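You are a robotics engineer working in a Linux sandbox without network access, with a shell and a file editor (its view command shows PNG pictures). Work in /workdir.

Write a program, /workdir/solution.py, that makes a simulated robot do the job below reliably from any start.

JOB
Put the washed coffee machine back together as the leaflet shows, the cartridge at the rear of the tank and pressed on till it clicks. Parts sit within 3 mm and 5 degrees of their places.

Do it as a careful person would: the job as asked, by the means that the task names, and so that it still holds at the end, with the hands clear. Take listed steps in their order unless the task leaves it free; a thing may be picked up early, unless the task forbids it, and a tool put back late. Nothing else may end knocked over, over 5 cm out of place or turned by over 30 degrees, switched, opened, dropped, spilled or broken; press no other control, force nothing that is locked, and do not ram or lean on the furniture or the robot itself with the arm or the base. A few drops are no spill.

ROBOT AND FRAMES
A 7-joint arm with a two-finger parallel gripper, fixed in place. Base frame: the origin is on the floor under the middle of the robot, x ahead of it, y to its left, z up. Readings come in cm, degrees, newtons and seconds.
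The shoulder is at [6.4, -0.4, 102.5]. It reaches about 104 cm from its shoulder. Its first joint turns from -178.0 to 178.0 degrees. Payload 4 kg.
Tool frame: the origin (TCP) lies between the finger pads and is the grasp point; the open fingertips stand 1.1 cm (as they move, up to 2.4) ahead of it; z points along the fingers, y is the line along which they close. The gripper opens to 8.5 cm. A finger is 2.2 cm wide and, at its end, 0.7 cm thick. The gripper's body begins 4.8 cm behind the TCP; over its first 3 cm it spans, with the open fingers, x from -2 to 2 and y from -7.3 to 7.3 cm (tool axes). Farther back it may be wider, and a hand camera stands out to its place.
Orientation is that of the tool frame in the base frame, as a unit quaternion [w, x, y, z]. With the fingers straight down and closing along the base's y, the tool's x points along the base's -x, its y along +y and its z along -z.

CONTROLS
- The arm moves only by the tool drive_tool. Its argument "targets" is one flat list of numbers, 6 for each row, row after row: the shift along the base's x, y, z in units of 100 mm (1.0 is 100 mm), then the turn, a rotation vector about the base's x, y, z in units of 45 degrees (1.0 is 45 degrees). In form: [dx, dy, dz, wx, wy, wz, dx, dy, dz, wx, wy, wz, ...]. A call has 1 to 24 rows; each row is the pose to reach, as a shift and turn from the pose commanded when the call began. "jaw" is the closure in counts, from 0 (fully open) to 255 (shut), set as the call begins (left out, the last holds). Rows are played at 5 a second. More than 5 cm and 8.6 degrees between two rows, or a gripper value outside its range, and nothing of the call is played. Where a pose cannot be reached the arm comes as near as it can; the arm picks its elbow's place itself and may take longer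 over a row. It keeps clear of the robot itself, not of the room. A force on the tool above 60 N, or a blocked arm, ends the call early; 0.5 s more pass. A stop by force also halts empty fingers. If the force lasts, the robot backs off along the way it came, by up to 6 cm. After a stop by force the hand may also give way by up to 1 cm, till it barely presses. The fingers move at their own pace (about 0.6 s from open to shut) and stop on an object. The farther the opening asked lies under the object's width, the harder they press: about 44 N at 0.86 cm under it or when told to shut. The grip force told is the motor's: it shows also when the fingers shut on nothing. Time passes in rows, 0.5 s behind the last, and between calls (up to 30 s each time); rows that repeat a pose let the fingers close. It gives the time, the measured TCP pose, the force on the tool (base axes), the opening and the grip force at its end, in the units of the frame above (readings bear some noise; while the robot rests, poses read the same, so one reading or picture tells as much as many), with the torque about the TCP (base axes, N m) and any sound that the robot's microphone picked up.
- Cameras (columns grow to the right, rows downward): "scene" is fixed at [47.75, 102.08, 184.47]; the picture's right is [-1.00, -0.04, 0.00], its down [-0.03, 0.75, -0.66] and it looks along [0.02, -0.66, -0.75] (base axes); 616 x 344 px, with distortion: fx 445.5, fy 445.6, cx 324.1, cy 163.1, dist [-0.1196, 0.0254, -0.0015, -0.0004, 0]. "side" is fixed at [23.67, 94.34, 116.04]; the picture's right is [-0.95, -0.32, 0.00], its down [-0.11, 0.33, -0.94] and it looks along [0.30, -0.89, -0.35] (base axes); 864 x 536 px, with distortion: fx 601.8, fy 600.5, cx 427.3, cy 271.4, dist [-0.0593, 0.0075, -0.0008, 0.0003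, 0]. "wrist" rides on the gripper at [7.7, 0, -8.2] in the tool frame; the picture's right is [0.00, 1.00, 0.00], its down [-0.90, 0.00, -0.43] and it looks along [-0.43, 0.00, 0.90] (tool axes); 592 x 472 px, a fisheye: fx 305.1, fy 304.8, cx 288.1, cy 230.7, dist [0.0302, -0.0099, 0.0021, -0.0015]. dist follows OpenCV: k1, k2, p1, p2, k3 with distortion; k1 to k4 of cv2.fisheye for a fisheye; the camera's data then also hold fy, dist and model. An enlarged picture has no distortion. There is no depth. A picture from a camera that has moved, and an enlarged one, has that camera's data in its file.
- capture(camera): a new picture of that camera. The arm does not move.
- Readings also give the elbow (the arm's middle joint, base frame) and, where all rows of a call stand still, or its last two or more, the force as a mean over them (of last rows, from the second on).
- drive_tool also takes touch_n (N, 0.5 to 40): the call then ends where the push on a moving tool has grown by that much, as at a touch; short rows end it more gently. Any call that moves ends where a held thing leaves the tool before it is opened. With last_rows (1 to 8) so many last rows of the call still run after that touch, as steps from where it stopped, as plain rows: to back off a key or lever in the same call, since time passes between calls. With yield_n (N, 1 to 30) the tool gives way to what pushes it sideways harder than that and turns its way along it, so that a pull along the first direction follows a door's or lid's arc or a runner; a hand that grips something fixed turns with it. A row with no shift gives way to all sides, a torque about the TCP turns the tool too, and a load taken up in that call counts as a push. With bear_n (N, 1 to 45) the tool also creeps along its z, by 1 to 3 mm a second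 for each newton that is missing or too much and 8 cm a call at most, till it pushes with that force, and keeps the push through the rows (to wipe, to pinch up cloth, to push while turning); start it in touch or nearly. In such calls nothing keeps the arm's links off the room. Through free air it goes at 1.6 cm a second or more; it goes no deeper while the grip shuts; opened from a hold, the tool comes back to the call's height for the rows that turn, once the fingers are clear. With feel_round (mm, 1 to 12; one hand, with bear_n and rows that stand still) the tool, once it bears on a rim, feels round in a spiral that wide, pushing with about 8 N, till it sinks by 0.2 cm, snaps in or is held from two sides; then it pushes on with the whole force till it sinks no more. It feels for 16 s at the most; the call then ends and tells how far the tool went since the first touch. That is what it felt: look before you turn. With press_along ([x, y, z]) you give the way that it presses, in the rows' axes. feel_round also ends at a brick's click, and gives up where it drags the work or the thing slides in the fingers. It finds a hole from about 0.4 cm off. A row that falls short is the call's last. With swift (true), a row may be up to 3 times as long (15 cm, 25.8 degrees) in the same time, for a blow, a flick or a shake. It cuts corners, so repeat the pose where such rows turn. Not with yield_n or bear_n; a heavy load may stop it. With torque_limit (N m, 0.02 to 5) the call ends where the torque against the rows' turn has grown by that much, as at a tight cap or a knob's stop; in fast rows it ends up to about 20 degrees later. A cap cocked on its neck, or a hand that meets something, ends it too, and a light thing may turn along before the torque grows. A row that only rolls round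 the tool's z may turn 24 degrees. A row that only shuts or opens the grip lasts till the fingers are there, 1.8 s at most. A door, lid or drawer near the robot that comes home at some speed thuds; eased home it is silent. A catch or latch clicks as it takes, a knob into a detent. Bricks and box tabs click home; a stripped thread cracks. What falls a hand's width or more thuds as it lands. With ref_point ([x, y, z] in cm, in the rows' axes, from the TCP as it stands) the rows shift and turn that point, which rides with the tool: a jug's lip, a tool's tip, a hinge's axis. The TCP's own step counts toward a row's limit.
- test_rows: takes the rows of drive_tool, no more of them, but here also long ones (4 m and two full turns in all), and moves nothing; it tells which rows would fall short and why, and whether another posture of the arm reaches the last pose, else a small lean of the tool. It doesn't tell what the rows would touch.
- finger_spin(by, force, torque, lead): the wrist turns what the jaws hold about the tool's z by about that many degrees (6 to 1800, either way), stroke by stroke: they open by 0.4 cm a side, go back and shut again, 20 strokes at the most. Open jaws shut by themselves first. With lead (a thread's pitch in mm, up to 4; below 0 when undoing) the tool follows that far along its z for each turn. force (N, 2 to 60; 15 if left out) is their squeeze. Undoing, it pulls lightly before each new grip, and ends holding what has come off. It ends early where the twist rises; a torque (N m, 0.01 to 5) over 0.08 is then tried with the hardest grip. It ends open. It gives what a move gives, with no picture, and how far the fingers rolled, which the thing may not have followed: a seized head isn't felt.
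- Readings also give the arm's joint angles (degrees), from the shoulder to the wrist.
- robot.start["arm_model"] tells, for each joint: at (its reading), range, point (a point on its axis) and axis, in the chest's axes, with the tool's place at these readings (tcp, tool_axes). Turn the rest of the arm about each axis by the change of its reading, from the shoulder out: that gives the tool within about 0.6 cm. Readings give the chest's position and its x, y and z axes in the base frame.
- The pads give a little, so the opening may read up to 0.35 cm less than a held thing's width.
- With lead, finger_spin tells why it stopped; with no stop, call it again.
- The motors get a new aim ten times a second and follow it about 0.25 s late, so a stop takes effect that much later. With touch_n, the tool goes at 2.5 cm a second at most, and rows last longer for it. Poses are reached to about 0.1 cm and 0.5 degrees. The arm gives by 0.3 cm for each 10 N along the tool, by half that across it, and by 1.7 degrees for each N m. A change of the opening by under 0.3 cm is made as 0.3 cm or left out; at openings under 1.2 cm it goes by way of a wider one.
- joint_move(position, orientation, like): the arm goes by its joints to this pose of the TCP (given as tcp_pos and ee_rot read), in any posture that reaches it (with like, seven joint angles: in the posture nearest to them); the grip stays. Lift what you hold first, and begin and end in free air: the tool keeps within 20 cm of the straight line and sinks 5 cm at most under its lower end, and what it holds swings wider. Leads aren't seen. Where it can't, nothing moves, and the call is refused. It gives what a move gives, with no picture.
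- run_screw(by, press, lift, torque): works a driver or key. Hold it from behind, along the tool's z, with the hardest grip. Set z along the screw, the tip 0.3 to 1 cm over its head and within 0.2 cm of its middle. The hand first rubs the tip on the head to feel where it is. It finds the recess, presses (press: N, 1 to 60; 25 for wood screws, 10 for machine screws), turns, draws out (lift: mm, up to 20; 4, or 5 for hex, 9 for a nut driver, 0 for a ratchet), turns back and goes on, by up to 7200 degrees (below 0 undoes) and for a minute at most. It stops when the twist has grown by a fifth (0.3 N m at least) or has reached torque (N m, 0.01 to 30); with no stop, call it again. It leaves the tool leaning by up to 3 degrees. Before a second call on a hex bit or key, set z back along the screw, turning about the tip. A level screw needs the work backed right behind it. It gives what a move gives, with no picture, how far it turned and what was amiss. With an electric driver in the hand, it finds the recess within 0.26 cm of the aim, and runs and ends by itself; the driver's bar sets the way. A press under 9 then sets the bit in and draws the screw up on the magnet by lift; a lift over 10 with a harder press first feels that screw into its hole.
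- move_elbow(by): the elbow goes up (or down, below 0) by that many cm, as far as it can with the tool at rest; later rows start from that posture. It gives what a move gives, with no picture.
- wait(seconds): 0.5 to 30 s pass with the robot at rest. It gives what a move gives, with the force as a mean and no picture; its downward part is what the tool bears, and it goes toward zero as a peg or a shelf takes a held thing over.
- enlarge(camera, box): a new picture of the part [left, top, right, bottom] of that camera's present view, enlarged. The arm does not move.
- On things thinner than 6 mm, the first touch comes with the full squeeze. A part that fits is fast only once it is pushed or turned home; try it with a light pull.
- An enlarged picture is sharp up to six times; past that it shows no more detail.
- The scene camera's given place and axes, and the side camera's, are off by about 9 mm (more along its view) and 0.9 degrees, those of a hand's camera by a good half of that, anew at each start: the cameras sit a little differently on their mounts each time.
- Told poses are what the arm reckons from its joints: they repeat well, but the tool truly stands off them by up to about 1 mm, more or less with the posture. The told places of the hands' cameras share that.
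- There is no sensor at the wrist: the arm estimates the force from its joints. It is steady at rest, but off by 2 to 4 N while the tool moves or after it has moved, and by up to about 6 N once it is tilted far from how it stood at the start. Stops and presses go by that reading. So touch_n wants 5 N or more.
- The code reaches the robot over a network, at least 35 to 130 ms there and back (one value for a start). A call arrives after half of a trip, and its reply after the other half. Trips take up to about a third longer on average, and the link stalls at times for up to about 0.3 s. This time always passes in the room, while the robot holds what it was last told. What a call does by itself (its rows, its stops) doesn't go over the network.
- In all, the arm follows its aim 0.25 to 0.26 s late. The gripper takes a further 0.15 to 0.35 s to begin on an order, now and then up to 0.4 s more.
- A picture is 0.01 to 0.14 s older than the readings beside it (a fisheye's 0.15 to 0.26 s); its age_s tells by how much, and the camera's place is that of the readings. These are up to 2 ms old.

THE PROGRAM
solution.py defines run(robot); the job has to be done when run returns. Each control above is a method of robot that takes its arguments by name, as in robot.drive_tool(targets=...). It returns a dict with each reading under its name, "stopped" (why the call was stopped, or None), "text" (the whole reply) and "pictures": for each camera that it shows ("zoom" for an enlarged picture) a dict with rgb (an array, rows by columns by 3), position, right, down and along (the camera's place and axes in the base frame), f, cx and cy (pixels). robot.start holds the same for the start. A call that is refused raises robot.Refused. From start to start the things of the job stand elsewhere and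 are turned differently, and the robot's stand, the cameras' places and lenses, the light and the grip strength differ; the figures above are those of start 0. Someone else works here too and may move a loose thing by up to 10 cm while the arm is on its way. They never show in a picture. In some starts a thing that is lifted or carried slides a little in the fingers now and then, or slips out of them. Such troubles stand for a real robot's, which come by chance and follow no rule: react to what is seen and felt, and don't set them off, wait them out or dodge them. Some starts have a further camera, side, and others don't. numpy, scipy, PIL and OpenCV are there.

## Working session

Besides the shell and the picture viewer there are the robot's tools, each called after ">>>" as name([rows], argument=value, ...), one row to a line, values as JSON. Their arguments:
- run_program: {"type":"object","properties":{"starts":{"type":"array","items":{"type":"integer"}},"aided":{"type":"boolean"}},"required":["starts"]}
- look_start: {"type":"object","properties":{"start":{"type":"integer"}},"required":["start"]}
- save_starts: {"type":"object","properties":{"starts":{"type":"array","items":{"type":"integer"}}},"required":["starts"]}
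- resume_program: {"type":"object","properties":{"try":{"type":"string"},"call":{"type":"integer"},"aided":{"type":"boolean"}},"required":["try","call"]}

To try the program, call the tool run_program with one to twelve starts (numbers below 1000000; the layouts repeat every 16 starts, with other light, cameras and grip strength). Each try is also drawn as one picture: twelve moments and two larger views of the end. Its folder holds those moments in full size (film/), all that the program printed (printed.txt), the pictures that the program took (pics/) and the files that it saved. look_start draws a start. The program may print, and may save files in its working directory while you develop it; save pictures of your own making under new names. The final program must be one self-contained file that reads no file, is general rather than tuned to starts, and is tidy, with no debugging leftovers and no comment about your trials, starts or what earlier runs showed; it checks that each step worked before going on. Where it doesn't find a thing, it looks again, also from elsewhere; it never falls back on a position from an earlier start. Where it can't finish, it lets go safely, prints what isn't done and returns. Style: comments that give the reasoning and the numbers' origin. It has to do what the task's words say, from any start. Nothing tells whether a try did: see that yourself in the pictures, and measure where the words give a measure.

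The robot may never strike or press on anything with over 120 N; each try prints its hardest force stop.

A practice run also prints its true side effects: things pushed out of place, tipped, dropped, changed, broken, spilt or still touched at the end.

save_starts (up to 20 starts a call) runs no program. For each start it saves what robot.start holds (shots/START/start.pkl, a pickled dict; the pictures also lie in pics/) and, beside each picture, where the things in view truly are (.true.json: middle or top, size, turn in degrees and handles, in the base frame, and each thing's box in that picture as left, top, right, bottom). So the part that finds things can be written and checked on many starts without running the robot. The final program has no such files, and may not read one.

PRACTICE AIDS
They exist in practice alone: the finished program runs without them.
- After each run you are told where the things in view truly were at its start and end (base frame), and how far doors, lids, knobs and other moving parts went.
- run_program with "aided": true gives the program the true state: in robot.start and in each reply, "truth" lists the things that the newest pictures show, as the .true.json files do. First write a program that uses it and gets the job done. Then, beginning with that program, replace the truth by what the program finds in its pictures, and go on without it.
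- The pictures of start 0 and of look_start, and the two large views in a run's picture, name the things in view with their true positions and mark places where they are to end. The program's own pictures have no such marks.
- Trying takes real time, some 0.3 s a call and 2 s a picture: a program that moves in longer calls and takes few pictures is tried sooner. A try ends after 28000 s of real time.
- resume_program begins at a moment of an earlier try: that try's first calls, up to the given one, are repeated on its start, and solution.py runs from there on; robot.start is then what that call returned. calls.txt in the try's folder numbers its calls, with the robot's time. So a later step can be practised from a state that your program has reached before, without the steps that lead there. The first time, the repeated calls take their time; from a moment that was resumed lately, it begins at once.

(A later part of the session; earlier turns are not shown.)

```bash
cd /workdir && W=200 ./lg 016_start1 78 135 'fit |view|> |travel|< refit |< settle'
```

```text
[ 78 143.9] . drive 5 {'jaw': 186} [61.82 45.49 91.09] F [ 0.29 0.25 -0.75] w 2.32 q [40 65 0 22 4 88 52] 
[ 80 148.1] . drive 4 {'touch_n': 12.0} [61.81 45.41 83.2 ] F [-1.4 -0.7 -0.7] w 2.32 q [40 66 -1 34 4 76 51] 
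[ 82 151.2] . drive 12 {'touch_n': 7.0} [62.05 45.67 79.79] F [-0.7 0. -0.4] w 2.32 q [40 69 -1 33 4 74 52] 
[ 84 153.9] . drive 10 {'touch_n': 7.0} [62.36 45.63 77.25] F [ 0. -0.1 -1.1] w 2.32 q [40 71 -1 35 4 70 52] 
[ 85 155.9] . drive 5 {'jaw': 252} [62.36 45.63 77.27] F [ 0.01 -0.05 -0.82] w 1.28 q [40 71 -1 35 4 70 52] 
[ 86 157.3] . drive 4 [62.36 45.65 78.48] F [ 0.2 -0.3 -1.6] w 1.28 q [40 70 -1 34 4 71 52] 
[ 87 157.3] < refit_held 0.6793026752240396 cartridge: d[-0.07 0.07 0.06] yaw 0.0 tilt 90.4/90 (0.0s)
[ 87 157.3] < take cartridge: d[-0.07 0.07 0.06] yaw 0.0 tilt 90.4/90; machine: d[ 0. 0.02 -0.23] yaw 0.4 tilt 0.0/0 (6.0s)
[ 87 157.3] < next_step t[91 c4.1] t[20 c0.1] machine[20 c1.2] grips [-0.49 0.02 8.06]a90w1.3/c0.0 [-0.44 0. 6.88]a90w1.3/c0.1 (5.1s)
[ 88 164.7] . drive 6 [60.48 44. 97.87] F [ 0.6 -0.3 -1.9] w 1.28 q [40 60 -1 20 4 95 53] 
[ 89 171.2] . joint 0 [96.09 4.59 98.3 ] F [-2.6 1.7 1.5] w 1.28 q [ 0 56 -3 59 -30 5 37] 
[ 90 173.4] . joint 0 [89.95 27.88 98.87] F [-3.8 6.8 1.9] w 0.0 q [ 22 54 -1 70 -46 -19 37] the held thing left the tool; the commanded pose is now the measured one [('heard', 'thud')]
[ 90 173.4] PRINT HEARD 90 thud cartridge
[ 90 173.4] <! put Trouble('the cartridge has slipped out of the fingers')
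[ 90 173.4] PRINT Trying again: the cartridge has slipped out of the fingers.
[ 91 177.5] . joint 0 [ 75.23 21.75 103.19] F [-0.9 1.1 0.3] w 0.0 q [16 38 0 64 -5 48 -4] 
[ 92 179.9] . drive 5 {'jaw': 0} [ 75.22 21.73 103.16] F [-0.91 0.94 0.12] w 8.48 q [16 38 0 64 -5 48 -4] 
[ 93 180.7] . drive 1 {'touch_n': 12.0} [ 75.2 21.75 103.15] F [-0.2 -0.3 0.8] w 8.48 q [16 38 0 64 -4 48 -5] 
[ 94 180.7] < find_in_holder False (0.0s)
[ 94 180.7] < find True cartridge: d[0.14 0.08 0.02] yaw 0.0 tilt 90.0/90 (0.3s)
[ 94 180.7] < next_step t[46 c3.1] t[50 c0.7] t[20 c0.1] machine[20 c1.2] grips [-0.25 0. 7.26]a90w1.3/c2.0 [-0.44 0. 6.88]a90w1.3/c0.1 (3.9s)
[ 95 188.7] . joint 0 [90.22 29.76 91.98] F [-2. 0.3 1. ] w 8.48 q [ 16 62 -2 44 -12 30 54] 
[ 96 191.2] . drive 5 {'jaw': 186} [90.24 29.74 92.05] F [-1.98 0.62 1.18] w 2.28 q [ 16 62 -2 44 -12 30 54] 
[ 98 196.4] . drive 5 {'touch_n': 12.0} [90.13 29.79 81.38] F [-0.6 -0.1 2.2] w 2.28 q [ 15 70 -5 48 -12 18 57] 
[ 100 199.7] . drive 12 {'touch_n': 7.0} [92.5 31.03 79.03] F [-0.9 0.3 2.3] w 2.28 q [ 17 76 -3 37 -12 22 54] 
[ 102 202.6] . drive 10 {'touch_n': 7.0} [94.07 31.84 77.19] F [-1.2 -0.7 0.7] w 2.28 q [ 17 82 -2 24 -11 28 53] 
[ 103 204.6] . drive 5 {'jaw': 252} [94.07 31.82 77.3 ] F [-1.3 -0.37 2.04] w 1.28 q [ 17 82 -2 25 -11 28 53] 
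[ 104 205.9] . drive 4 [94.07 31.8 78.51] F [-1.2 0.7 -0.1] w 1.28 q [ 17 81 -2 25 -11 29 53] 
[ 105 205.9] < refit_held 0.638213439552412 cartridge: d[ 0.1 0.16 -0.01] yaw 0.0 tilt 89.7/90 (0.3s)
[ 105 205.9] < take cartridge: d[ 0.1 0.16 -0.01] yaw 0.0 tilt 89.7/90; machine: d[ 0. 0.02 -0.23] yaw 0.4 tilt 0.0/0 (4.8s)
[ 105 205.9] < next_step t[50 c0.8] t[20 c0.1] machine[20 c1.2] grips [-0.3 0.04 7.23]a90w1.3/c0.0 [-0.44 0. 6.88]a90w1.3/c0.1 (1.9s)
[ 106 210.7] . drive 8 [ 91.04 30.82 103.97] F [-0.7 -0.6 0.9] w 1.28 q [18 63 0 20 -8 52 47] 
[ 107 210.7] REFUSED joint_move it found no way there; nothing moved
[ 108 211.9] . drive 24 [ 90.78 30.35 103.9 ] F [-1.6 0.4 0.7] w 0.0 q [17 62 0 21 -9 52 45] stopped in row 1: the held thing left the tool; the commanded pose is now the measured one [('heard', 'thud
[ 108 211.9] PRINT HEARD 108 thud cartridge
[ 108 211.9] <! put Trouble('the cartridge has slipped out of the fingers')
[ 108 211.9] PRINT Trying again: the cartridge has slipped out of the fingers.
[ 109 215.4] . joint 0 [ 78.87 26.93 103.11] F [ 0. -0.6 -0.3] w 0.0 q [20 46 1 48 -2 55 -9] 
[ 110 217.8] . drive 5 {'jaw': 0} [ 78.88 26.91 103.16] F [-0.34 0.16 0.22] w 8.52 q [20 46 1 48 -2 55 -9] 
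[ 111 218.6] . drive 1 {'touch_n': 12.0} [ 78.98 26.98 103.17] F [-0.6 0.6 0.7] w 8.52 q [20 46 1 47 -2 55 -9] 
[ 112 218.6] < find_in_holder False (0.0s)
[ 112 218.6] < find True cartridge: d[0.01 0.11 0.02] yaw 0.0 tilt 90.0/90 (0.3s)
[ 112 218.6] < next_step t[41 c1.3] t[50 c0.7] t[20 c0.1] machine[20 c1.2] grips [-0.04 0. 7.35]a90w1.3/c1.3 [-0.44 0. 6.88]a90w1.3/c0.1 (5.3s)
[ 113 229.0] . joint 0 [83.29 28.05 91.35] F [-1.6 0.2 0.2] w 8.52 q [ 12 57 -1 54 -33 39 68] 
[ 114 231.4] . drive 5 {'jaw': 186} [83.29 28.05 91.36] F [-1.42 0.27 0.16] w 2.32 q [ 12 57 -1 54 -33 39 68] 
[ 116 236.1] . drive 5 {'touch_n': 12.0} [83.32 28.03 81.76] F [-0.6 -1. 1.1] w 2.32 q [ 9 64 -6 58 -36 29 78] 
[ 118 239.3] . drive 12 {'touch_n': 7.0} [84.89 29.7 79.08] F [-1.4 -0.8 1. ] w 2.32 q [ 11 69 -5 50 -36 31 75] 
[ 120 242.0] . drive 10 {'touch_n': 7.0} [86.09 30.92 77.23] F [-1.6 0.4 0.5] w 2.32 q [ 13 72 -3 45 -35 32 72] 
[ 121 244.0] . drive 5 {'jaw': 252} [86.09 30.92 77.23] F [-1.47 0.16 0.42] w 1.28 q [ 13 72 -3 45 -35 32 72] 
[ 122 245.4] . drive 4 [86.06 30.92 78.41] F [ 0.1 -0.5 -1.4] w 1.28 q [ 13 71 -3 45 -35 33 72] 
[ 123 245.4] < refit_held 0.6808115633328341 cartridge: d[0.09 0.16 0.01] yaw 0.0 tilt 90.2/90 (0.1s)
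[ 123 245.4] < take cartridge: d[0.09 0.16 0.01] yaw 0.0 tilt 90.2/90; machine: d[ 0. 0.02 -0.23] yaw 0.4 tilt 0.0/0 (5.7s)
[ 123 245.4] < next_step t[50 c0.9] t[20 c0.1] machine[20 c1.2] grips [-0.05 0.02 7.32]a90w1.3/c0.0 [-0.44 0. 6.88]a90w1.3/c0.1 (2.1s)
[ 124 250.1] . drive 9 [ 84.94 30.61 106.81] F [-1.8 -0.3 -0.4] w 1.28 q [ 15 58 5 21 -27 66 50] 
[ 125 253.2] . joint 0 [ 69.83 22.89 102.14] F [0. 0.5 0.1] w 1.28 q [27 41 2 54 14 69 63] 
[ 126 256.0] . joint 0 [ 59.17 12.97 109.51] F [-0.2 2.7 1.1] w 1.28 q [40 25 1 86 54 72 77] 
[ 128 267.2] . drive 9 {'touch_n': 12.0} [59.25 12.88 84.1 ] F [-0.2 2.2 1. ] w 1.28 q [ 42 47 5 102 69 50 40] 
[ 129 267.2] < refit_held 0.7032702788761612 cartridge: d[-0.06 0.04 -0.12] yaw 0.0 tilt 0.6/1 (0.0s)
[ 129 267.2] < line_up None cartridge: d[-0.06 0.04 -0.12] yaw 0.0 tilt 0.6/1; tank: d[ 0.02 0.1 -0.03] yaw -0.4 tilt 0.1/0 (0.1s)
[ 130 268.5] . drive 3 [59.21 12.95 84.09] F [1. 2.9 1. ] w 1.28 q [ 42 47 5 102 69 51 41] 
[ 131 271.0] . drive 10 {'touch_n': 7.0} [59.3 12.98 82.71] F [0.6 1.3 1.9] w 1.28 q [ 43 50 5 101 69 51 39] TOUCH@10
[ 131 271.0] < lower 0 (0.0s)
[ 132 273.0] . drive 5 {'jaw': 183} [59.3 12.97 82.71] F [0.57 1.3 1.76] w 2.44 q [ 43 50 6 101 69 51 39] 
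[ 133 275.3] . drive 9 [56.01 16.3 86.48] F [1.1 1. 1.6] w 2.44 q [ 47 45 3 102 64 57 42] 
[ 133 275.3] < put cartridge: d[-0.13 0.06 -1.33] yaw 0.0 tilt 0.0/1; machine: d[-0.01 -0. -0.23] yaw 0.2 tilt 0.0/0 (2.6s)
[ 133 275.3] < next_step t[20 c0.1] machine[20 c1.2] grips [-0.44 0. 6.88]a90w1.3/c0.1 (0.3s)
[ 134 276.9] . drive 3 [56.03 16.33 93.9 ] F [0.9 2. 0.7] w 2.44 q [45 37 1 99 60 63 52] 
[ 135 284.3] . joint 0 [58.83 13.34 94.21] F [ 0.5 1.6 -0.3] w 2.44 q [ 26 32 2 86 22 56 -80] 
```

```bash
cd /workdir && W=200 ./lg 016_start1 238 325 'fit |view|> |travel|< settle'
```

```text
[ 238 482.1] < measure (np.float64(0.7029100191580094), np.True_) tank lid: d[0.02 0.1 0.05] yaw -0.4 tilt 0.1/0 (0.7s)
[ 238 482.1] < sits True tank lid: d[0.02 0.1 0.05] yaw -0.4 tilt 0.1/0 (1.6s)
[ 238 482.1] < next_step t[10 c0.2] machine[10 c0.0] grips [0.12 0.07 6.86]a-60w7.5/c0.6 (0.1s)
[ 239 489.7] . joint 0 [ 73.5 -22.23 92.75] F [ 0.6 0.5 -0.7] w 8.52 q [-15 58 3 36 4 79 -41] 
[ 240 491.3] . drive 5 {'jaw': 0} [ 73.49 -22.22 92.82] F [ 0.11 0.28 -0.77] w 8.52 q [-15 58 3 35 4 79 -41] 
[ 243 494.7] . drive 4 {'touch_n': 12.0} [ 73.46 -22.22 88.24] F [ 0.9 0.6 -0.3] w 8.52 q [-15 59 3 42 4 72 -42] 
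[ 245 497.8] . drive 12 {'touch_n': 7.0} [ 73.8 -22.72 84.81] F [ 0.8 -0.3 -0.1] w 8.52 q [-16 61 0 43 7 69 -43] 
[ 247 500.6] . drive 10 {'touch_n': 7.0} [ 74. -23.08 82.4 ] F [ 1.5 -0.2 0. ] w 8.52 q [-16 63 0 43 6 66 -42] 
[ 248 502.5] . drive 5 {'jaw': 67} [ 74. -23.08 82.49] F [ 1.71 -0.56 1.33] w 7.28 q [-16 63 0 43 6 67 -42] 
[ 249 503.9] . drive 4 [ 74.02 -23.07 83.54] F [ 0.2 -0.2 -4. ] w 7.24 q [-16 62 0 42 6 68 -42] 
[ 250 503.9] < refit_held 0.807678728724578 jug: d[ 0.02 0.2 -0. ] yaw -0.3 tilt 0.8/1 (0.1s)
[ 250 503.9] < take jug: d[ 0.02 0.2 -0. ] yaw -0.3 tilt 0.8/1; machine: d[-0.04 0.44 -0.23] yaw 0.4 tilt 0.0/0 (2.1s)
[ 250 503.9] < next_step machine[10 c0.0] grips [0.09 0. 6.97]a-60w7.3/c0.0 (0.0s)
[ 251 506.8] . drive 9 [ 66.81 -21.01 112.29] F [ 2. 0.6 -1.7] w 7.2 q [-16 48 1 20 5 104 -38] 
[ 252 509.1] . joint 0 [ 68.1 -7.04 112.1 ] F [ 1.1 0.5 -2. ] w 7.2 q [ -1 48 4 20 6 108 -61] 
[ 254 520.4] . drive 9 {'touch_n': 12.0} [71.37 -7.19 87.12] F [ 0. 0.2 -1.8] w 7.2 q [ -2 53 1 55 9 68 -68] 
[ 255 520.4] < refit_held 0.8218274971322993 jug: d[0.1 0.2 0.05] yaw 0.4 tilt 0.5/1 (0.1s)
[ 255 520.4] < line_up None jug: d[0.1 0.2 0.05] yaw 0.4 tilt 0.5/1; machine: d[ 0.01 0.12 -0.23] yaw 0.4 tilt 0.0/0 (0.2s)
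[ 256 521.9] . drive 3 [71.4 -7.52 87.24] F [-0.5 0.2 -3.2] w 7.2 q [ -3 53 0 55 9 68 -65] 
[ 257 521.9] < refit_held 0.8484654810770168 jug: d[0.09 0.21 0.02] yaw 0.4 tilt 0.3/0 (0.1s)
[ 257 521.9] < line_up None jug: d[0.09 0.21 0.02] yaw 0.4 tilt 0.3/0; machine: d[-0.02 0.1 -0.23] yaw 0.2 tilt 0.0/0 (0.2s)
[ 258 523.3] . drive 3 [71.39 -7.49 87.17] F [ 0.7 0.3 -2.7] w 7.2 q [ -3 53 0 55 9 68 -66] 
[ 259 526.3] . drive 14 {'touch_n': 7.0} [71.43 -7.48 85.25] F [1.1 0.3 0.3] w 7.2 q [ -3 54 0 57 9 65 -65] TOUCH@12
[ 260 543.9] . drive 8 {'bear_n': 9, 'press_along': [0, 0, -1], 'feel_round': 4} [71.48 -7.33 85.26] F [ 0.51 -0.81 5.7 ] w 7.2 q [ -3 54 0 57 9 64 -62] 
[ 261 560.6] . drive 8 {'bear_n': 9, 'press_along': [0, 0, -1], 'feel_round': 7} [71.42 -7.02 85.44] F [-0.05 -1.68 5.7 ] w 7.16 q [ -2 54 1 57 9 65 -60] 
[ 261 560.6] < lower 0.4289612304585546 (0.0s)
[ 262 562.2] . drive 4 {'touch_n': 20} [71.41 -6.53 86.44] F [ 0.4 0.6 -2.6] w 7.16 q [ -2 53 2 56 7 66 -64] 
[ 262 562.2] <! put Trouble('the jug stops 0.4 cm short')
[ 262 562.2] PRINT Trying again: the jug stops 0.4 cm short.
[ 262 562.2] < next_step machine[9 c0.0] grips [ 0.07 -0.01 7.05]a-58w7.3/c0.0 (0.0s)
[ 263 563.1] . joint 0 [71.35 -7.49 87.18] F [ 1. -0.6 -2.8] w 7.16 q [ -2 53 2 56 7 67 -64] 
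[ 265 564.1] . drive 1 {'touch_n': 12.0} [71.38 -7.49 87.21] F [ 0.9 -0.3 -2.6] w 7.16 q [ -2 53 2 56 7 67 -64] 
[ 266 564.1] < refit_held 0.8404833964159296 jug: d[0.07 0.15 0.03] yaw -0.2 tilt 7.9/8 (0.1s)
[ 266 564.1] < line_up None jug: d[0.07 0.15 0.03] yaw -0.2 tilt 7.9/8; machine: d[-0. 0.08 -0.23] yaw 0.4 tilt 0.0/0 (0.1s)
[ 267 565.6] . drive 4 [71.51 -7.64 87.27] F [-0.3 -0.1 -2.9] w 7.16 q [ -7 56 -2 49 2 74 -58] 
[ 268 565.6] < refit_held 0.8313090661885848 jug: d[ 0.06 0.22 -0.01] yaw -0.4 tilt 0.4/0 (0.1s)
[ 268 565.6] < line_up None jug: d[ 0.06 0.22 -0.01] yaw -0.4 tilt 0.4/0; machine: d[ 0.01 0.14 -0.23] yaw 0.3 tilt 0.0/0 (0.2s)
[ 269 567.1] . drive 3 [71.39 -7.6 87.24] F [-0.2 0.1 -3.7] w 7.16 q [ -7 55 -2 51 2 72 -58] 
[ 270 570.1] . drive 14 {'touch_n': 7.0} [71.52 -7.68 85.3 ] F [ 0.4 -0.6 -2.2] w 7.16 q [ -7 56 -2 51 2 70 -58] TOUCH@12
[ 271 587.3] . drive 8 {'bear_n': 9, 'press_along': [0, 0, -1], 'feel_round': 4} [71.46 -7.48 85.3 ] F [ 0.25 -1.09 5.28] w 7.16 q [ -7 56 -2 52 2 70 -55] 
[ 272 604.1] . drive 8 {'bear_n': 9, 'press_along': [0, 0, -1], 'feel_round': 7} [71.54 -7.51 85.3 ] F [-0.34 -2.22 5.31] w 7.16 q [ -7 56 -1 51 2 71 -52] 
[ 272 604.1] < lower 0.22508667915549552 (0.0s)
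[ 273 605.6] . drive 4 {'touch_n': 20} [71.57 -7.55 86.75] F [-0.3 0.8 -2.9] w 7.16 q [ -6 56 0 50 1 72 -57] 
[ 273 605.6] <! put Trouble('the jug stops 0.2 cm short')
[ 273 605.6] PRINT Trying again: the jug stops 0.2 cm short.
[ 273 605.6] < next_step t[2 c0.1] t[2 c0.1] machine[2 c0.0] grips [-0.01 -0.03 7.09]a-57w7.3/c0.0 [-0.01 -0.03 7.09]a-57w7.3/c0.0 (0.2s)
[ 274 608.2] . drive 7 [ 68.41 -7.18 109.35] F [ 0.6 0.1 -4. ] w 7.16 q [ -6 50 1 20 0 108 -57] 
[ 275 612.6] . joint 0 [ 64.51 22.03 109.27] F [ 0.6 -0.3 -3.7] w 7.16 q [ 20 50 0 20 -2 109 13] 
[ 277 624.2] . drive 9 {'touch_n': 12.0} [68.7 23.37 83.81] F [-0.3 0.5 -1.8] w 7.16 q [20 59 0 48 -1 72 14] 
[ 278 624.2] < refit_held 0.8656673436886803 jug: d[-0.13 0.07 -0. ] yaw -0.3 tilt 0.2/0 (0.1s)
[ 278 624.2] < line_up None jug: d[-0.13 0.07 -0. ] yaw -0.3 tilt 0.2/0; machine: d[-0.03 0.04 -0.23] yaw 0.4 tilt 0.0/0 (0.1s)
[ 279 625.8] . drive 3 [68.63 23.48 83.97] F [-0.1 -1.1 -2.3] w 7.16 q [20 59 0 49 -1 71 14] 
[ 280 628.3] . drive 10 {'touch_n': 7.0} [68.82 23.44 82.71] F [ 0. -0.2 -0.2] w 7.16 q [20 60 0 48 -1 70 14] TOUCH@10
[ 280 628.3] < lower 0 (0.0s)
[ 281 630.3] . drive 5 {'jaw': 3} [68.82 23.44 82.71] F [ 0.23 -0.06 -0.62] w 8.44 q [20 60 0 48 -1 70 14] 
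[ 282 632.7] . drive 9 [68.78 23.29 88.73] F [ 1. 0. -1.9] w 8.44 q [20 57 0 44 -1 78 14] 
[ 282 632.7] < put jug: d[-0.14 0.16 -1.1 ] yaw 0.0 tilt 0.0/0; machine: d[-0.03 0.04 -0.23] yaw 0.4 tilt 0.0/0 (1.0s)
[ 282 632.7] < next_step t[10 c0.0] machine[10 c0.1] grips [ 0.14 -0. 6.86]a-90w7.5/c0.3 (0.0s)
[ 283 634.0] . drive 3 [68.74 23.24 92.78] F [-0.6 -0.2 -0.2] w 8.44 q [20 56 0 39 -1 84 14] 
[ 284 636.7] . joint 0 [67.52 23.56 92.9 ] F [-0.2 0.6 0.5] w 8.44 q [ 23 46 1 58 3 66 -24] 
[ 285 638.3] . drive 5 {'jaw': 0} [67.54 23.55 92.87] F [-0.25 0.52 0.45] w 8.44 q [ 23 46 1 58 3 66 -24] 
[ 287 641.1] . drive 4 {'touch_n': 12.0} [67.59 23.6 88.25] F [0.1 0.5 0.1] w 8.44 q [ 23 49 1 62 3 60 -24] 
[ 289 644.2] . drive 12 {'touch_n': 7.0} [68.31 23.57 84.82] F [0.6 0.4 0.9] w 8.4 q [ 23 52 1 63 3 56 -24] 
[ 291 647.0] . drive 10 {'touch_n': 7.0} [68.73 23.42 82.34] F [ 0.7 -0.7 -0.9] w 8.4 q [ 22 54 1 63 3 54 -23] 
[ 292 649.0] . drive 5 {'jaw': 67} [68.82 23.54 82.42] F [-0.56 0. 0.66] w 7.4 q [ 23 54 1 63 3 54 -23] 
[ 293 650.3] . drive 4 [68.77 23.45 83.57] F [-0.1 -0.4 -3.1] w 7.28 q [ 22 53 1 62 3 55 -23] 
[ 294 650.3] < refit_held 0.879801488281744 jug: d[-0.09 0.11 0.06] yaw 0.3 tilt 0.1/0 (0.0s)
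[ 294 650.3] < take jug: d[-0.09 0.11 0.06] yaw 0.3 tilt 0.1/0; machine: d[-0.03 0.04 -0.23] yaw 0.4 tilt 0.0/0 (0.5s)
[ 294 650.3] < next_step machine[10 c0.1] grips [ 0.16 -0.05 7. ]a-90w7.4/c0.0 (0.0s)
[ 295 653.6] . drive 10 [ 65.18 22.04 115.14] F [-1.1 0.6 -2.4] w 7.28 q [ 22 45 2 20 2 106 -20] 
[ 296 658.1] . joint 0 [ 64.31 -7.45 115.09] F [ 0.5 0.3 -3. ] w 7.28 q [ -2 45 2 20 10 114 -89] 
[ 298 671.0] . drive 10 {'touch_n': 12.0} [71.38 -7.64 87.12] F [ 0.4 -0.1 -2.6] w 7.28 q [ -2 57 0 47 10 77 -96] 
[ 299 671.0] < refit_held 0.7902633430840814 jug: d[ 0.02 0.12 -0.01] yaw 0.5 tilt 0.6/0 (0.1s)
[ 299 671.0] < line_up None jug: d[ 0.02 0.12 -0.01] yaw 0.5 tilt 0.6/0; machine: d[ 0.04 0.11 -0.23] yaw 0.5 tilt 0.0/0 (0.2s)
[ 300 672.4] . drive 3 [71.52 -7.57 87.16] F [-0.6 1.7 -2.7] w 7.28 q [ -2 58 1 45 10 78 -96] 
[ 301 675.4] . drive 14 {'touch_n': 7.0} [71.67 -7.66 85.15] F [0.3 0.4 0.2] w 7.28 q [ -2 59 1 47 10 75 -97] TOUCH@12
[ 302 692.6] . drive 8 {'bear_n': 9, 'press_along': [0, 0, -1], 'feel_round': 4} [71.69 -7.23 85.29] F [ 0.37 -0.3 5.22] w 7.28 q [ -1 59 2 46 10 76 -93] 
[ 303 709.4] . drive 8 {'bear_n': 9, 'press_along': [0, 0, -1], 'feel_round': 7} [71.71 -6.93 85.46] F [-1.3 -3.26 5.36] w 7.28 q [ 0 59 3 46 8 76 -94] 
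[ 303 709.4] < lower 0.5486273081036614 (0.0s)
[ 304 710.9] . drive 4 {'touch_n': 20} [72. -7.21 86.63] F [ 0.4 0.2 -3.6] w 7.28 q [ 0 58 3 46 8 76 -95] 
[ 304 710.9] <! put Trouble('the jug stops 0.5 cm short')
[ 304 710.9] PRINT Trying again: the jug stops 0.5 cm short.
[ 304 710.9] < next_step machine[10 c0.1] grips [ 0.22 -0.03 6.99]a-90w7.4/c0.0 (0.0s)
[ 305 711.8] . joint 0 [71.53 -7.57 87.12] F [ 0.6 0.3 -3.9] w 7.28 q [ -2 58 1 46 10 77 -96] 
[ 307 713.1] . drive 1 {'touch_n': 12.0} [71.55 -7.63 87.05] F [ 0. 0.6 -2.2] w 7.28 q [ -2 58 0 45 10 78 -96] 
[ 308 713.1] < refit_held 0.7283410705183345 jug: d[ 0.05 0.25 -0.05] yaw -0.3 tilt 1.9/4 (0.1s)
[ 308 713.1] < line_up None jug: d[ 0.05 0.25 -0.05] yaw -0.3 tilt 1.9/4; machine: d[ 0.05 0.1 -0.23] yaw 0.5 tilt 0.0/0 (0.1s)
[ 309 714.5] . drive 3 [71.61 -7.66 87.25] F [ 0.4 -0.3 -3. ] w 7.28 q [ -3 58 0 46 9 77 -95] 
[ 310 714.5] < refit_held 0.8114446193133452 jug: d[0.02 0.17 0.1 ] yaw -0.2 tilt 1.8/2 (0.1s)
[ 310 714.5] < line_up None jug: d[0.02 0.17 0.1 ] yaw -0.2 tilt 1.8/2; machine: d[ 0.07 0.14 -0.23] yaw 0.5 tilt 0.0/0 (0.1s)
[ 311 715.9] . drive 3 [71.52 -7.55 87.07] F [-0.2 0.2 -3.3] w 7.28 q [ -4 57 -1 47 8 76 -95] 
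[ 312 715.9] < refit_held 0.7929583475451487 jug: d[0.06 0.21 0.06] yaw 0.3 tilt 0.2/1 (0.1s)
[ 312 715.9] < line_up None jug: d[0.06 0.21 0.06] yaw 0.3 tilt 0.2/1; machine: d[-0.04 0.13 -0.23] yaw 0.2 tilt 0.0/0 (0.1s)
[ 313 717.2] . drive 3 [71.46 -7.62 87.12] F [ 0.5 -0.2 -3.5] w 7.28 q [ -4 57 -1 46 7 77 -95] 
[ 314 720.3] . drive 14 {'touch_n': 7.0} [71.43 -7.71 85.21] F [-0.7 -0.2 -1.3] w 7.28 q [ -4 58 -1 48 7 74 -95] TOUCH@12
[ 315 737.5] . drive 8 {'bear_n': 9, 'press_along': [0, 0, -1], 'feel_round': 4} [71.51 -7.41 85.23] F [ 0.76 -0.41 4.69] w 7.28 q [ -4 58 0 49 7 73 -92] 
[ 316 754.3] . drive 8 {'bear_n': 9, 'press_along': [0, 0, -1], 'feel_round': 7} [71.4 -7.44 85.23] F [ 0.39 -2.16 5.09] w 7.28 q [ -4 57 0 50 7 72 -88] 
[ 316 754.3] < lower 0.3137752604694555 (0.0s)
[ 317 755.8] . drive 4 {'touch_n': 20} [71.42 -7.39 86.56] F [ 0.4 1. -4.6] w 7.28 q [ -3 57 1 47 5 76 -94] 
[ 317 755.8] <! put Trouble('the jug stops 0.3 cm short')
[ 317 755.8] PRINT Trying again: the jug stops 0.3 cm short.
[ 317 755.8] < next_step t[6 c0.0] t[6 c0.0] machine[6 c0.0] grips [ 0.18 -0.04 6.98]a-90w7.4/c0.0 [ 0.18 -0.04 6.98]a-90w7.4/c0.0 (0.2s)
[ 318 758.3] . drive 7 [ 67.48 -7.1 109.24] F [ 0.6 0.3 -3.2] w 7.28 q [ -3 50 3 21 4 109 -90] 
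[ 319 762.7] . joint 0 [ 67.08 22.93 109.11] F [-0.4 -0.6 -3.3] w 7.28 q [ 21 50 -4 20 5 104 -22] 
[ 321 774.0] . drive 9 {'touch_n': 12.0} [68.74 23.47 83.66] F [ 0. 0.3 -2.3] w 7.28 q [ 22 55 0 57 3 62 -22] 
[ 322 774.0] < refit_held 0.8772720820463725 jug: d[-0.07 0.12 -0.04] yaw 0.4 tilt 1.9/2 (0.1s)
[ 322 774.0] < line_up None jug: d[-0.07 0.12 -0.04] yaw 0.4 tilt 1.9/2; machine: d[-0.04 0. -0.23] yaw 0.5 tilt 0.0/0 (0.1s)
[ 323 775.4] . drive 3 [68.68 23.46 83.78] F [ 0.5 0. -3.3] w 7.28 q [ 21 57 -1 54 2 65 -22] 
[ 324 775.4] < refit_held 0.8988224605150638 jug: d[-0.06 0.15 0. ] yaw 0.1 tilt 0.4/0 (0.1s)
[ 324 775.4] < line_up None jug: d[-0.06 0.15 0. ] yaw 0.1 tilt 0.4/0; machine: d[-0.04 0. -0.23] yaw 0.5 tilt 0.0/0 (0.1s)
[ 325 776.7] . drive 3 [68.75 23.5 83.83] F [ 0.6 0.2 -2.5] w 7.28 q [ 21 57 0 54 2 65 -22] 
```

```bash
cd /workdir && for r in runs/01[456]_*; do echo "$r: $(grep '< survey' $r/log.txt | cut -c15-140)"; done; W=200 ./lg 016_start1 20 70 '> |travel|\. (drive|joint)|view' | head -70
```

```text
runs/014_start0: 
runs/014_start1: 
runs/014_start13: 
runs/014_start3: 
runs/014_start5: 
runs/014_start6: 
runs/014_start7: 
runs/014_start9: 
runs/015_start0: < survey mount [ 0.28  0.09 -0.04][-0.72  0.35  0.16] h 74.14 lost [] (21.5s)
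runs/015_start1: < survey mount [-0.29  0.29  0.79][ 0.1  -0.4   0.42] h 74.09 lost [] (23.4s)
runs/015_start13: < survey mount [0.34 0.12 0.94][ 0.06  0.13 -0.16] h 73.96 lost [] (21.9s)
runs/015_start3: < survey mount [-0.43  0.07 -0.41][ 0.31 -0.32 -0.57] h 74.00 lost [] (19.9s)
runs/015_start5: < survey mount [-0.39 -0.24 -1.12][-0.72  0.24 -0.06] h 74.02 lost [] (20.7s)
runs/015_start6: < survey mount [ 0.24  0.42 -0.24][ 0.31 -0.34  0.43] h 73.95 lost [] (21.2s)
runs/015_start7: < survey mount [ 0.16  0.37 -0.86][-0.18 -0.04 -0.03] h 73.96 lost [] (20.8s)
runs/015_start9: < survey mount [ 0.01 -0.46 -0.24][-0.14  0.49 -0.33] h 73.89 lost [] (21.8s)
runs/016_start0: < survey mount [0.28 0.05 0.02][-0.68  0.42  0.07] h 74.07 lost [] (21.5s)
runs/016_start1: < survey mount [-0.31  0.22  0.84][ 0.09 -0.39  0.38] h 74.02 lost [] (21.4s)
runs/016_start13: < survey mount [0.37 0.23 0.9 ][ 0.12  0.12 -0.09] h 74.06 lost [] (22.7s)
runs/016_start2: < survey mount [0.38 0.18 0.26][0.34 0.03 0.32] h 73.99 lost [] (25.4s)
runs/016_start3: < survey mount [-0.43  0.01 -0.29][ 0.34 -0.33 -0.61] h 73.87 lost [] (20.8s)
runs/016_start4: < survey mount [-0.01  0.41 -0.56][-0.05 -0.08  0.41] h 73.96 lost [] (22.0s)
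runs/016_start7: < survey mount [ 0.1   0.37 -0.8 ][-0.2   0.06 -0.03] h 73.95 lost [] (18.9s)
runs/016_start9: < survey mount [ 0.01 -0.38 -0.23][-0.04  0.49 -0.37] h 73.90 lost [] (21.4s)
[ 36 56.5] fit machine sup 0.82 n 3637 moved [-0.4 0.57 0.28] [0. 0. 0.85]
[ 36 56.5] fit block sup 0.72 n 800 moved [ 0.36 -1.31 0. ] [ 0. 0. -0.12]
[ 36 56.5] fit block sup 0.79 n 771 moved [ 0.36 -1.32 0. ] [ 0. 0. -0.1]
[ 36 56.5] fit block sup 0.72 n 800 moved [-0.27 1.27 0. ] [ 0. 0. -0.14]
[ 36 56.5] fit block sup 0.79 n 771 moved [-0.27 1.26 0. ] [ 0. 0. -0.11]
[ 36 56.5] fit block sup 0.59 n 535 moved [-0.72 0.72 -0. ] [ 0. 0. -3.53]
[ 36 56.5] fit block sup 0.60 n 538 moved [-0.04 -0. 0. ] [ 0. -0. 0.01]
[ 36 56.5] fit block sup 0.57 n 529 moved [-0.72 0.47 -0. ] [ 0. -0. -3.51]
[ 36 56.5] fit block sup 0.58 n 537 moved [-0.06 0.5 -0. ] [-0. -0. -0.08]
[ 36 56.5] fit block sup 0.72 n 800 moved [1.03 0.51 0. ] [-0. 0. -7.61]
[ 36 56.5] fit block sup 0.79 n 771 moved [1.03 0.5 0. ] [ 0. 0. -7.59]
[ 36 56.5] < find True (1.5s)
[ 36 56.5] fit tank sup 0.80 n 396 moved [ 0.26 -0.07 0. ] [ 0. 0. -0.1]
[ 36 56.5] fit tank sup 0.76 n 399 moved [-0.08 -0.27 0. ] [ 0. 0. -0.08]
[ 36 56.5] fit tank sup 0.30 n 552 moved [ 0.48 -0.88 -0. ] [-0. 0. 1.16]
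[ 36 56.5] fit tank sup 0.28 n 433 moved [0.85 0.16 0. ] [-0. 0. -4.98]
[ 36 56.5] < find True tank: d[0.05 0.07 0.03] yaw -0.1 tilt 0.0/0 (1.3s)
[ 36 56.5] fit cartridge sup 0.69 n 112 moved [-0.02 -0.14 -0. ] [ 0. 0. -2.23]
[ 36 56.5] fit cartridge sup 0.69 n 112 moved [-0. -0. -0.] [ 0. 0. -0.07]
[ 36 56.5] fit cartridge sup 0.52 n 208 moved [ 0.03 -0.37 -0. ] [-0. -0. 0.62]
[ 36 56.5] fit cartridge sup 0.52 n 209 moved [ 0. -0. -0.] [-0. -0. -0.14]
[ 36 56.5] fit cartridge sup 0.44 n 217 moved [ 0.34 -0.37 -0. ] [-0. -0. -2.45]
[ 36 56.5] fit cartridge sup 0.46 n 213 moved [ 0.37 -1.26 -0. ] [-0. -0. -0.2]
[ 36 56.5] fit cartridge sup 0.53 n 209 moved [ 0.11 -0.3 -0. ] [ 0. 0. -4.74]
[ 36 56.5] fit cartridge sup 0.54 n 208 moved [ 0. 0.01 -0. ] [0. 0. 0.05]
[ 36 56.5] < find True cartridge: d[-0.05 -0.08 0.03] yaw 0.0 tilt 90.0/90 (3.4s)
[ 36 56.5] fit tank lid sup 0.73 n 454 moved [-0.06 -0.11 -0. ] [ 0. -0. 1.09]
[ 36 56.5] fit tank lid sup 0.00 n 0 moved [0. 0. 0.] [ 0. 0. -0.]
[ 36 56.5] fit tank lid sup 0.59 n 70 moved [-0.34 -0.47 -0. ] [-0. -0. 8.92]
[ 36 56.5] fit tank lid sup 0.75 n 113 moved [-0.59 -0.06 -0. ] [-0. -0. 9.2]
[ 36 56.5] fit tank lid sup 0.54 n 86 moved [0.08 0.07 0. ] [-0. 0. -7.41]
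[ 36 56.5] fit tank lid sup 0.54 n 86 moved [ 0. -0.01 0. ] [ 0. 0. -0.16]
[ 36 56.5] < find True tank lid: d[-0.1 0.02 0.05] yaw 0.1 tilt 0.0/0 (1.0s)
[ 36 56.5] fit jug sup 0.85 n 692 moved [0.05 0.14 0. ] [-0. 0. 3.01]
[ 36 56.5] fit jug sup 0.71 n 738 moved [ 0.03 -0.23 0. ] [-0. 0. -2.31]
[ 36 56.5] fit jug sup 0.70 n 732 moved [0.26 0.49 0. ] [-0. 0. -3.02]
[ 36 56.5] fit jug sup 0.69 n 738 moved [-0.04 0.21 0. ] [-0. 0. -6.65]
[ 36 56.5] fit jug sup 0.72 n 741 moved [ 1.65 -1.01 0. ] [-0. 0. -0.93]
[ 36 56.5] < find True jug: d[0.02 0.19 0.01] yaw 0.0 tilt 0.0/0 (1.4s)
[ 36 56.5] fit jug lid sup 0.83 n 271 moved [ 0.01 -0.17 -0. ] [-0. -0. 1.41]
[ 36 56.5] fit jug lid sup 0.41 n 241 moved [-0.36 -0.2 -0. ] [-0. -0. 2.78]
[ 36 56.5] fit jug lid sup 0.40 n 242 moved [-0.08 0.02 -0. ] [-0. -0. 0.54]
[ 36 56.5] fit jug lid sup 0.55 n 38 moved [ 0.16 -0.3 0. ] [ 0. 0. -0.07]
[ 36 56.5] fit jug lid sup 0.55 n 37 moved [ 0.04 -0.15 0. ] [-0. -0. 0.28]
[ 36 56.5] fit jug lid sup 0.00 n 0 moved [0. 0. 0.] [0. 0. 0.]
[ 36 56.5] < find True jug lid: d[-0. 0.11 0.03] yaw 0.0 tilt 0.0/0 (1.2s)
[ 36 56.5] fit bracket sup 0.75 n 781 moved [-0.31 0.11 0. ] [-0. 0. 0.68]
[ 36 56.5] fit bracket sup 0.75 n 781 moved [ 1.24 -0.34 0. ] [-0. 0. 0.66]
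[ 36 56.5] fit bracket sup 0.55 n 755 moved [-0.1 0.41 0. ] [-0. -0. -2.26]
[ 36 56.5] fit bracket sup 0.56 n 760 moved [0.07 0.05 0. ] [0. 0. 1.93]
[ 36 56.5] fit bracket sup 0.70 n 555 moved [-0.49 0.13 -0. ] [ 0. -0. 1.59]
[ 36 56.5] < find True bracket: d[-0.04 0.08 0.02] yaw 0.7 tilt 0.0/0 (1.4s)
[ 36 56.5] fit basket sup 0.84 n 411 moved [0.08 0.27 0. ] [-0. 0. -1.4]
[ 36 56.5] fit basket sup 0.37 n 148 moved [0.26 0.06 0. ] [ 0. -0. 0.43]
[ 36 56.5] fit basket sup 0.37 n 150 moved [0.37 0.02 0. ] [0. 0. 0.82]
[ 36 56.5] fit basket sup 0.38 n 132 moved [-0.23 -0.03 0. ] [0. 0. 0.49]
[ 36 56.5] fit basket sup 0.42 n 126 moved [-0.21 -0.18 0. ] [ 0. 0. -0.98]
[ 36 56.5] fit basket sup 0.42 n 126 moved [-0.01 0. 0. ] [ 0. 0. -0.59]
[ 36 56.5] fit basket sup 0.31 n 562 moved [ 0.39 0.55 -0. ] [ 0. -0. 0.54]
[ 36 56.5] < find True basket: d[0.05 0.01 0.03] yaw 0.0 tilt 0.0/0 (0.5s)
[ 36 56.5] fit mesh sup 0.75 n 458 moved [ 0.03 0.03 -0. ] [0. 0. 0.47]
[ 36 56.5] fit mesh sup 0.42 n 342 moved [ 0.19 -0.5 -0. ] [-0. -0. -2.79]
[ 36 56.5] fit mesh sup 0.41 n 340 moved [ 0.03 0.03 -0. ] [-0. -0. -4.77]
[ 36 56.5] fit mesh sup 0.75 n 459 moved [-0.23 2.15 -0. ] [0. 0. 0.3]
[ 36 56.5] fit mesh sup 0.57 n 104 moved [0.96 0.24 0. ] [ 0. 0. -2.82]
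[ 36 56.5] fit mesh sup 0.57 n 101 moved [ 0.05 -0.1 -0. ] [ 0. -0. -0.23]
[ 36 56.5] < find True mesh: d[0.04 0.04 0.09] yaw 0.0 tilt 0.0/0 (0.6s)
[ 36 56.5] fit basket lid sup 0.86 n 253 moved [-0.02 0.14 -0. ] [-0. 0. -0.91]
[ 36 56.5] fit basket lid sup 0.63 n 59 moved [ 0.21 -0.14 0. ] [-0. 0. -0.76]
[ 36 56.5] fit basket lid sup 0.63 n 59 moved [-0.01 -0.19 0. ] [-0. 0. -1.16]
```

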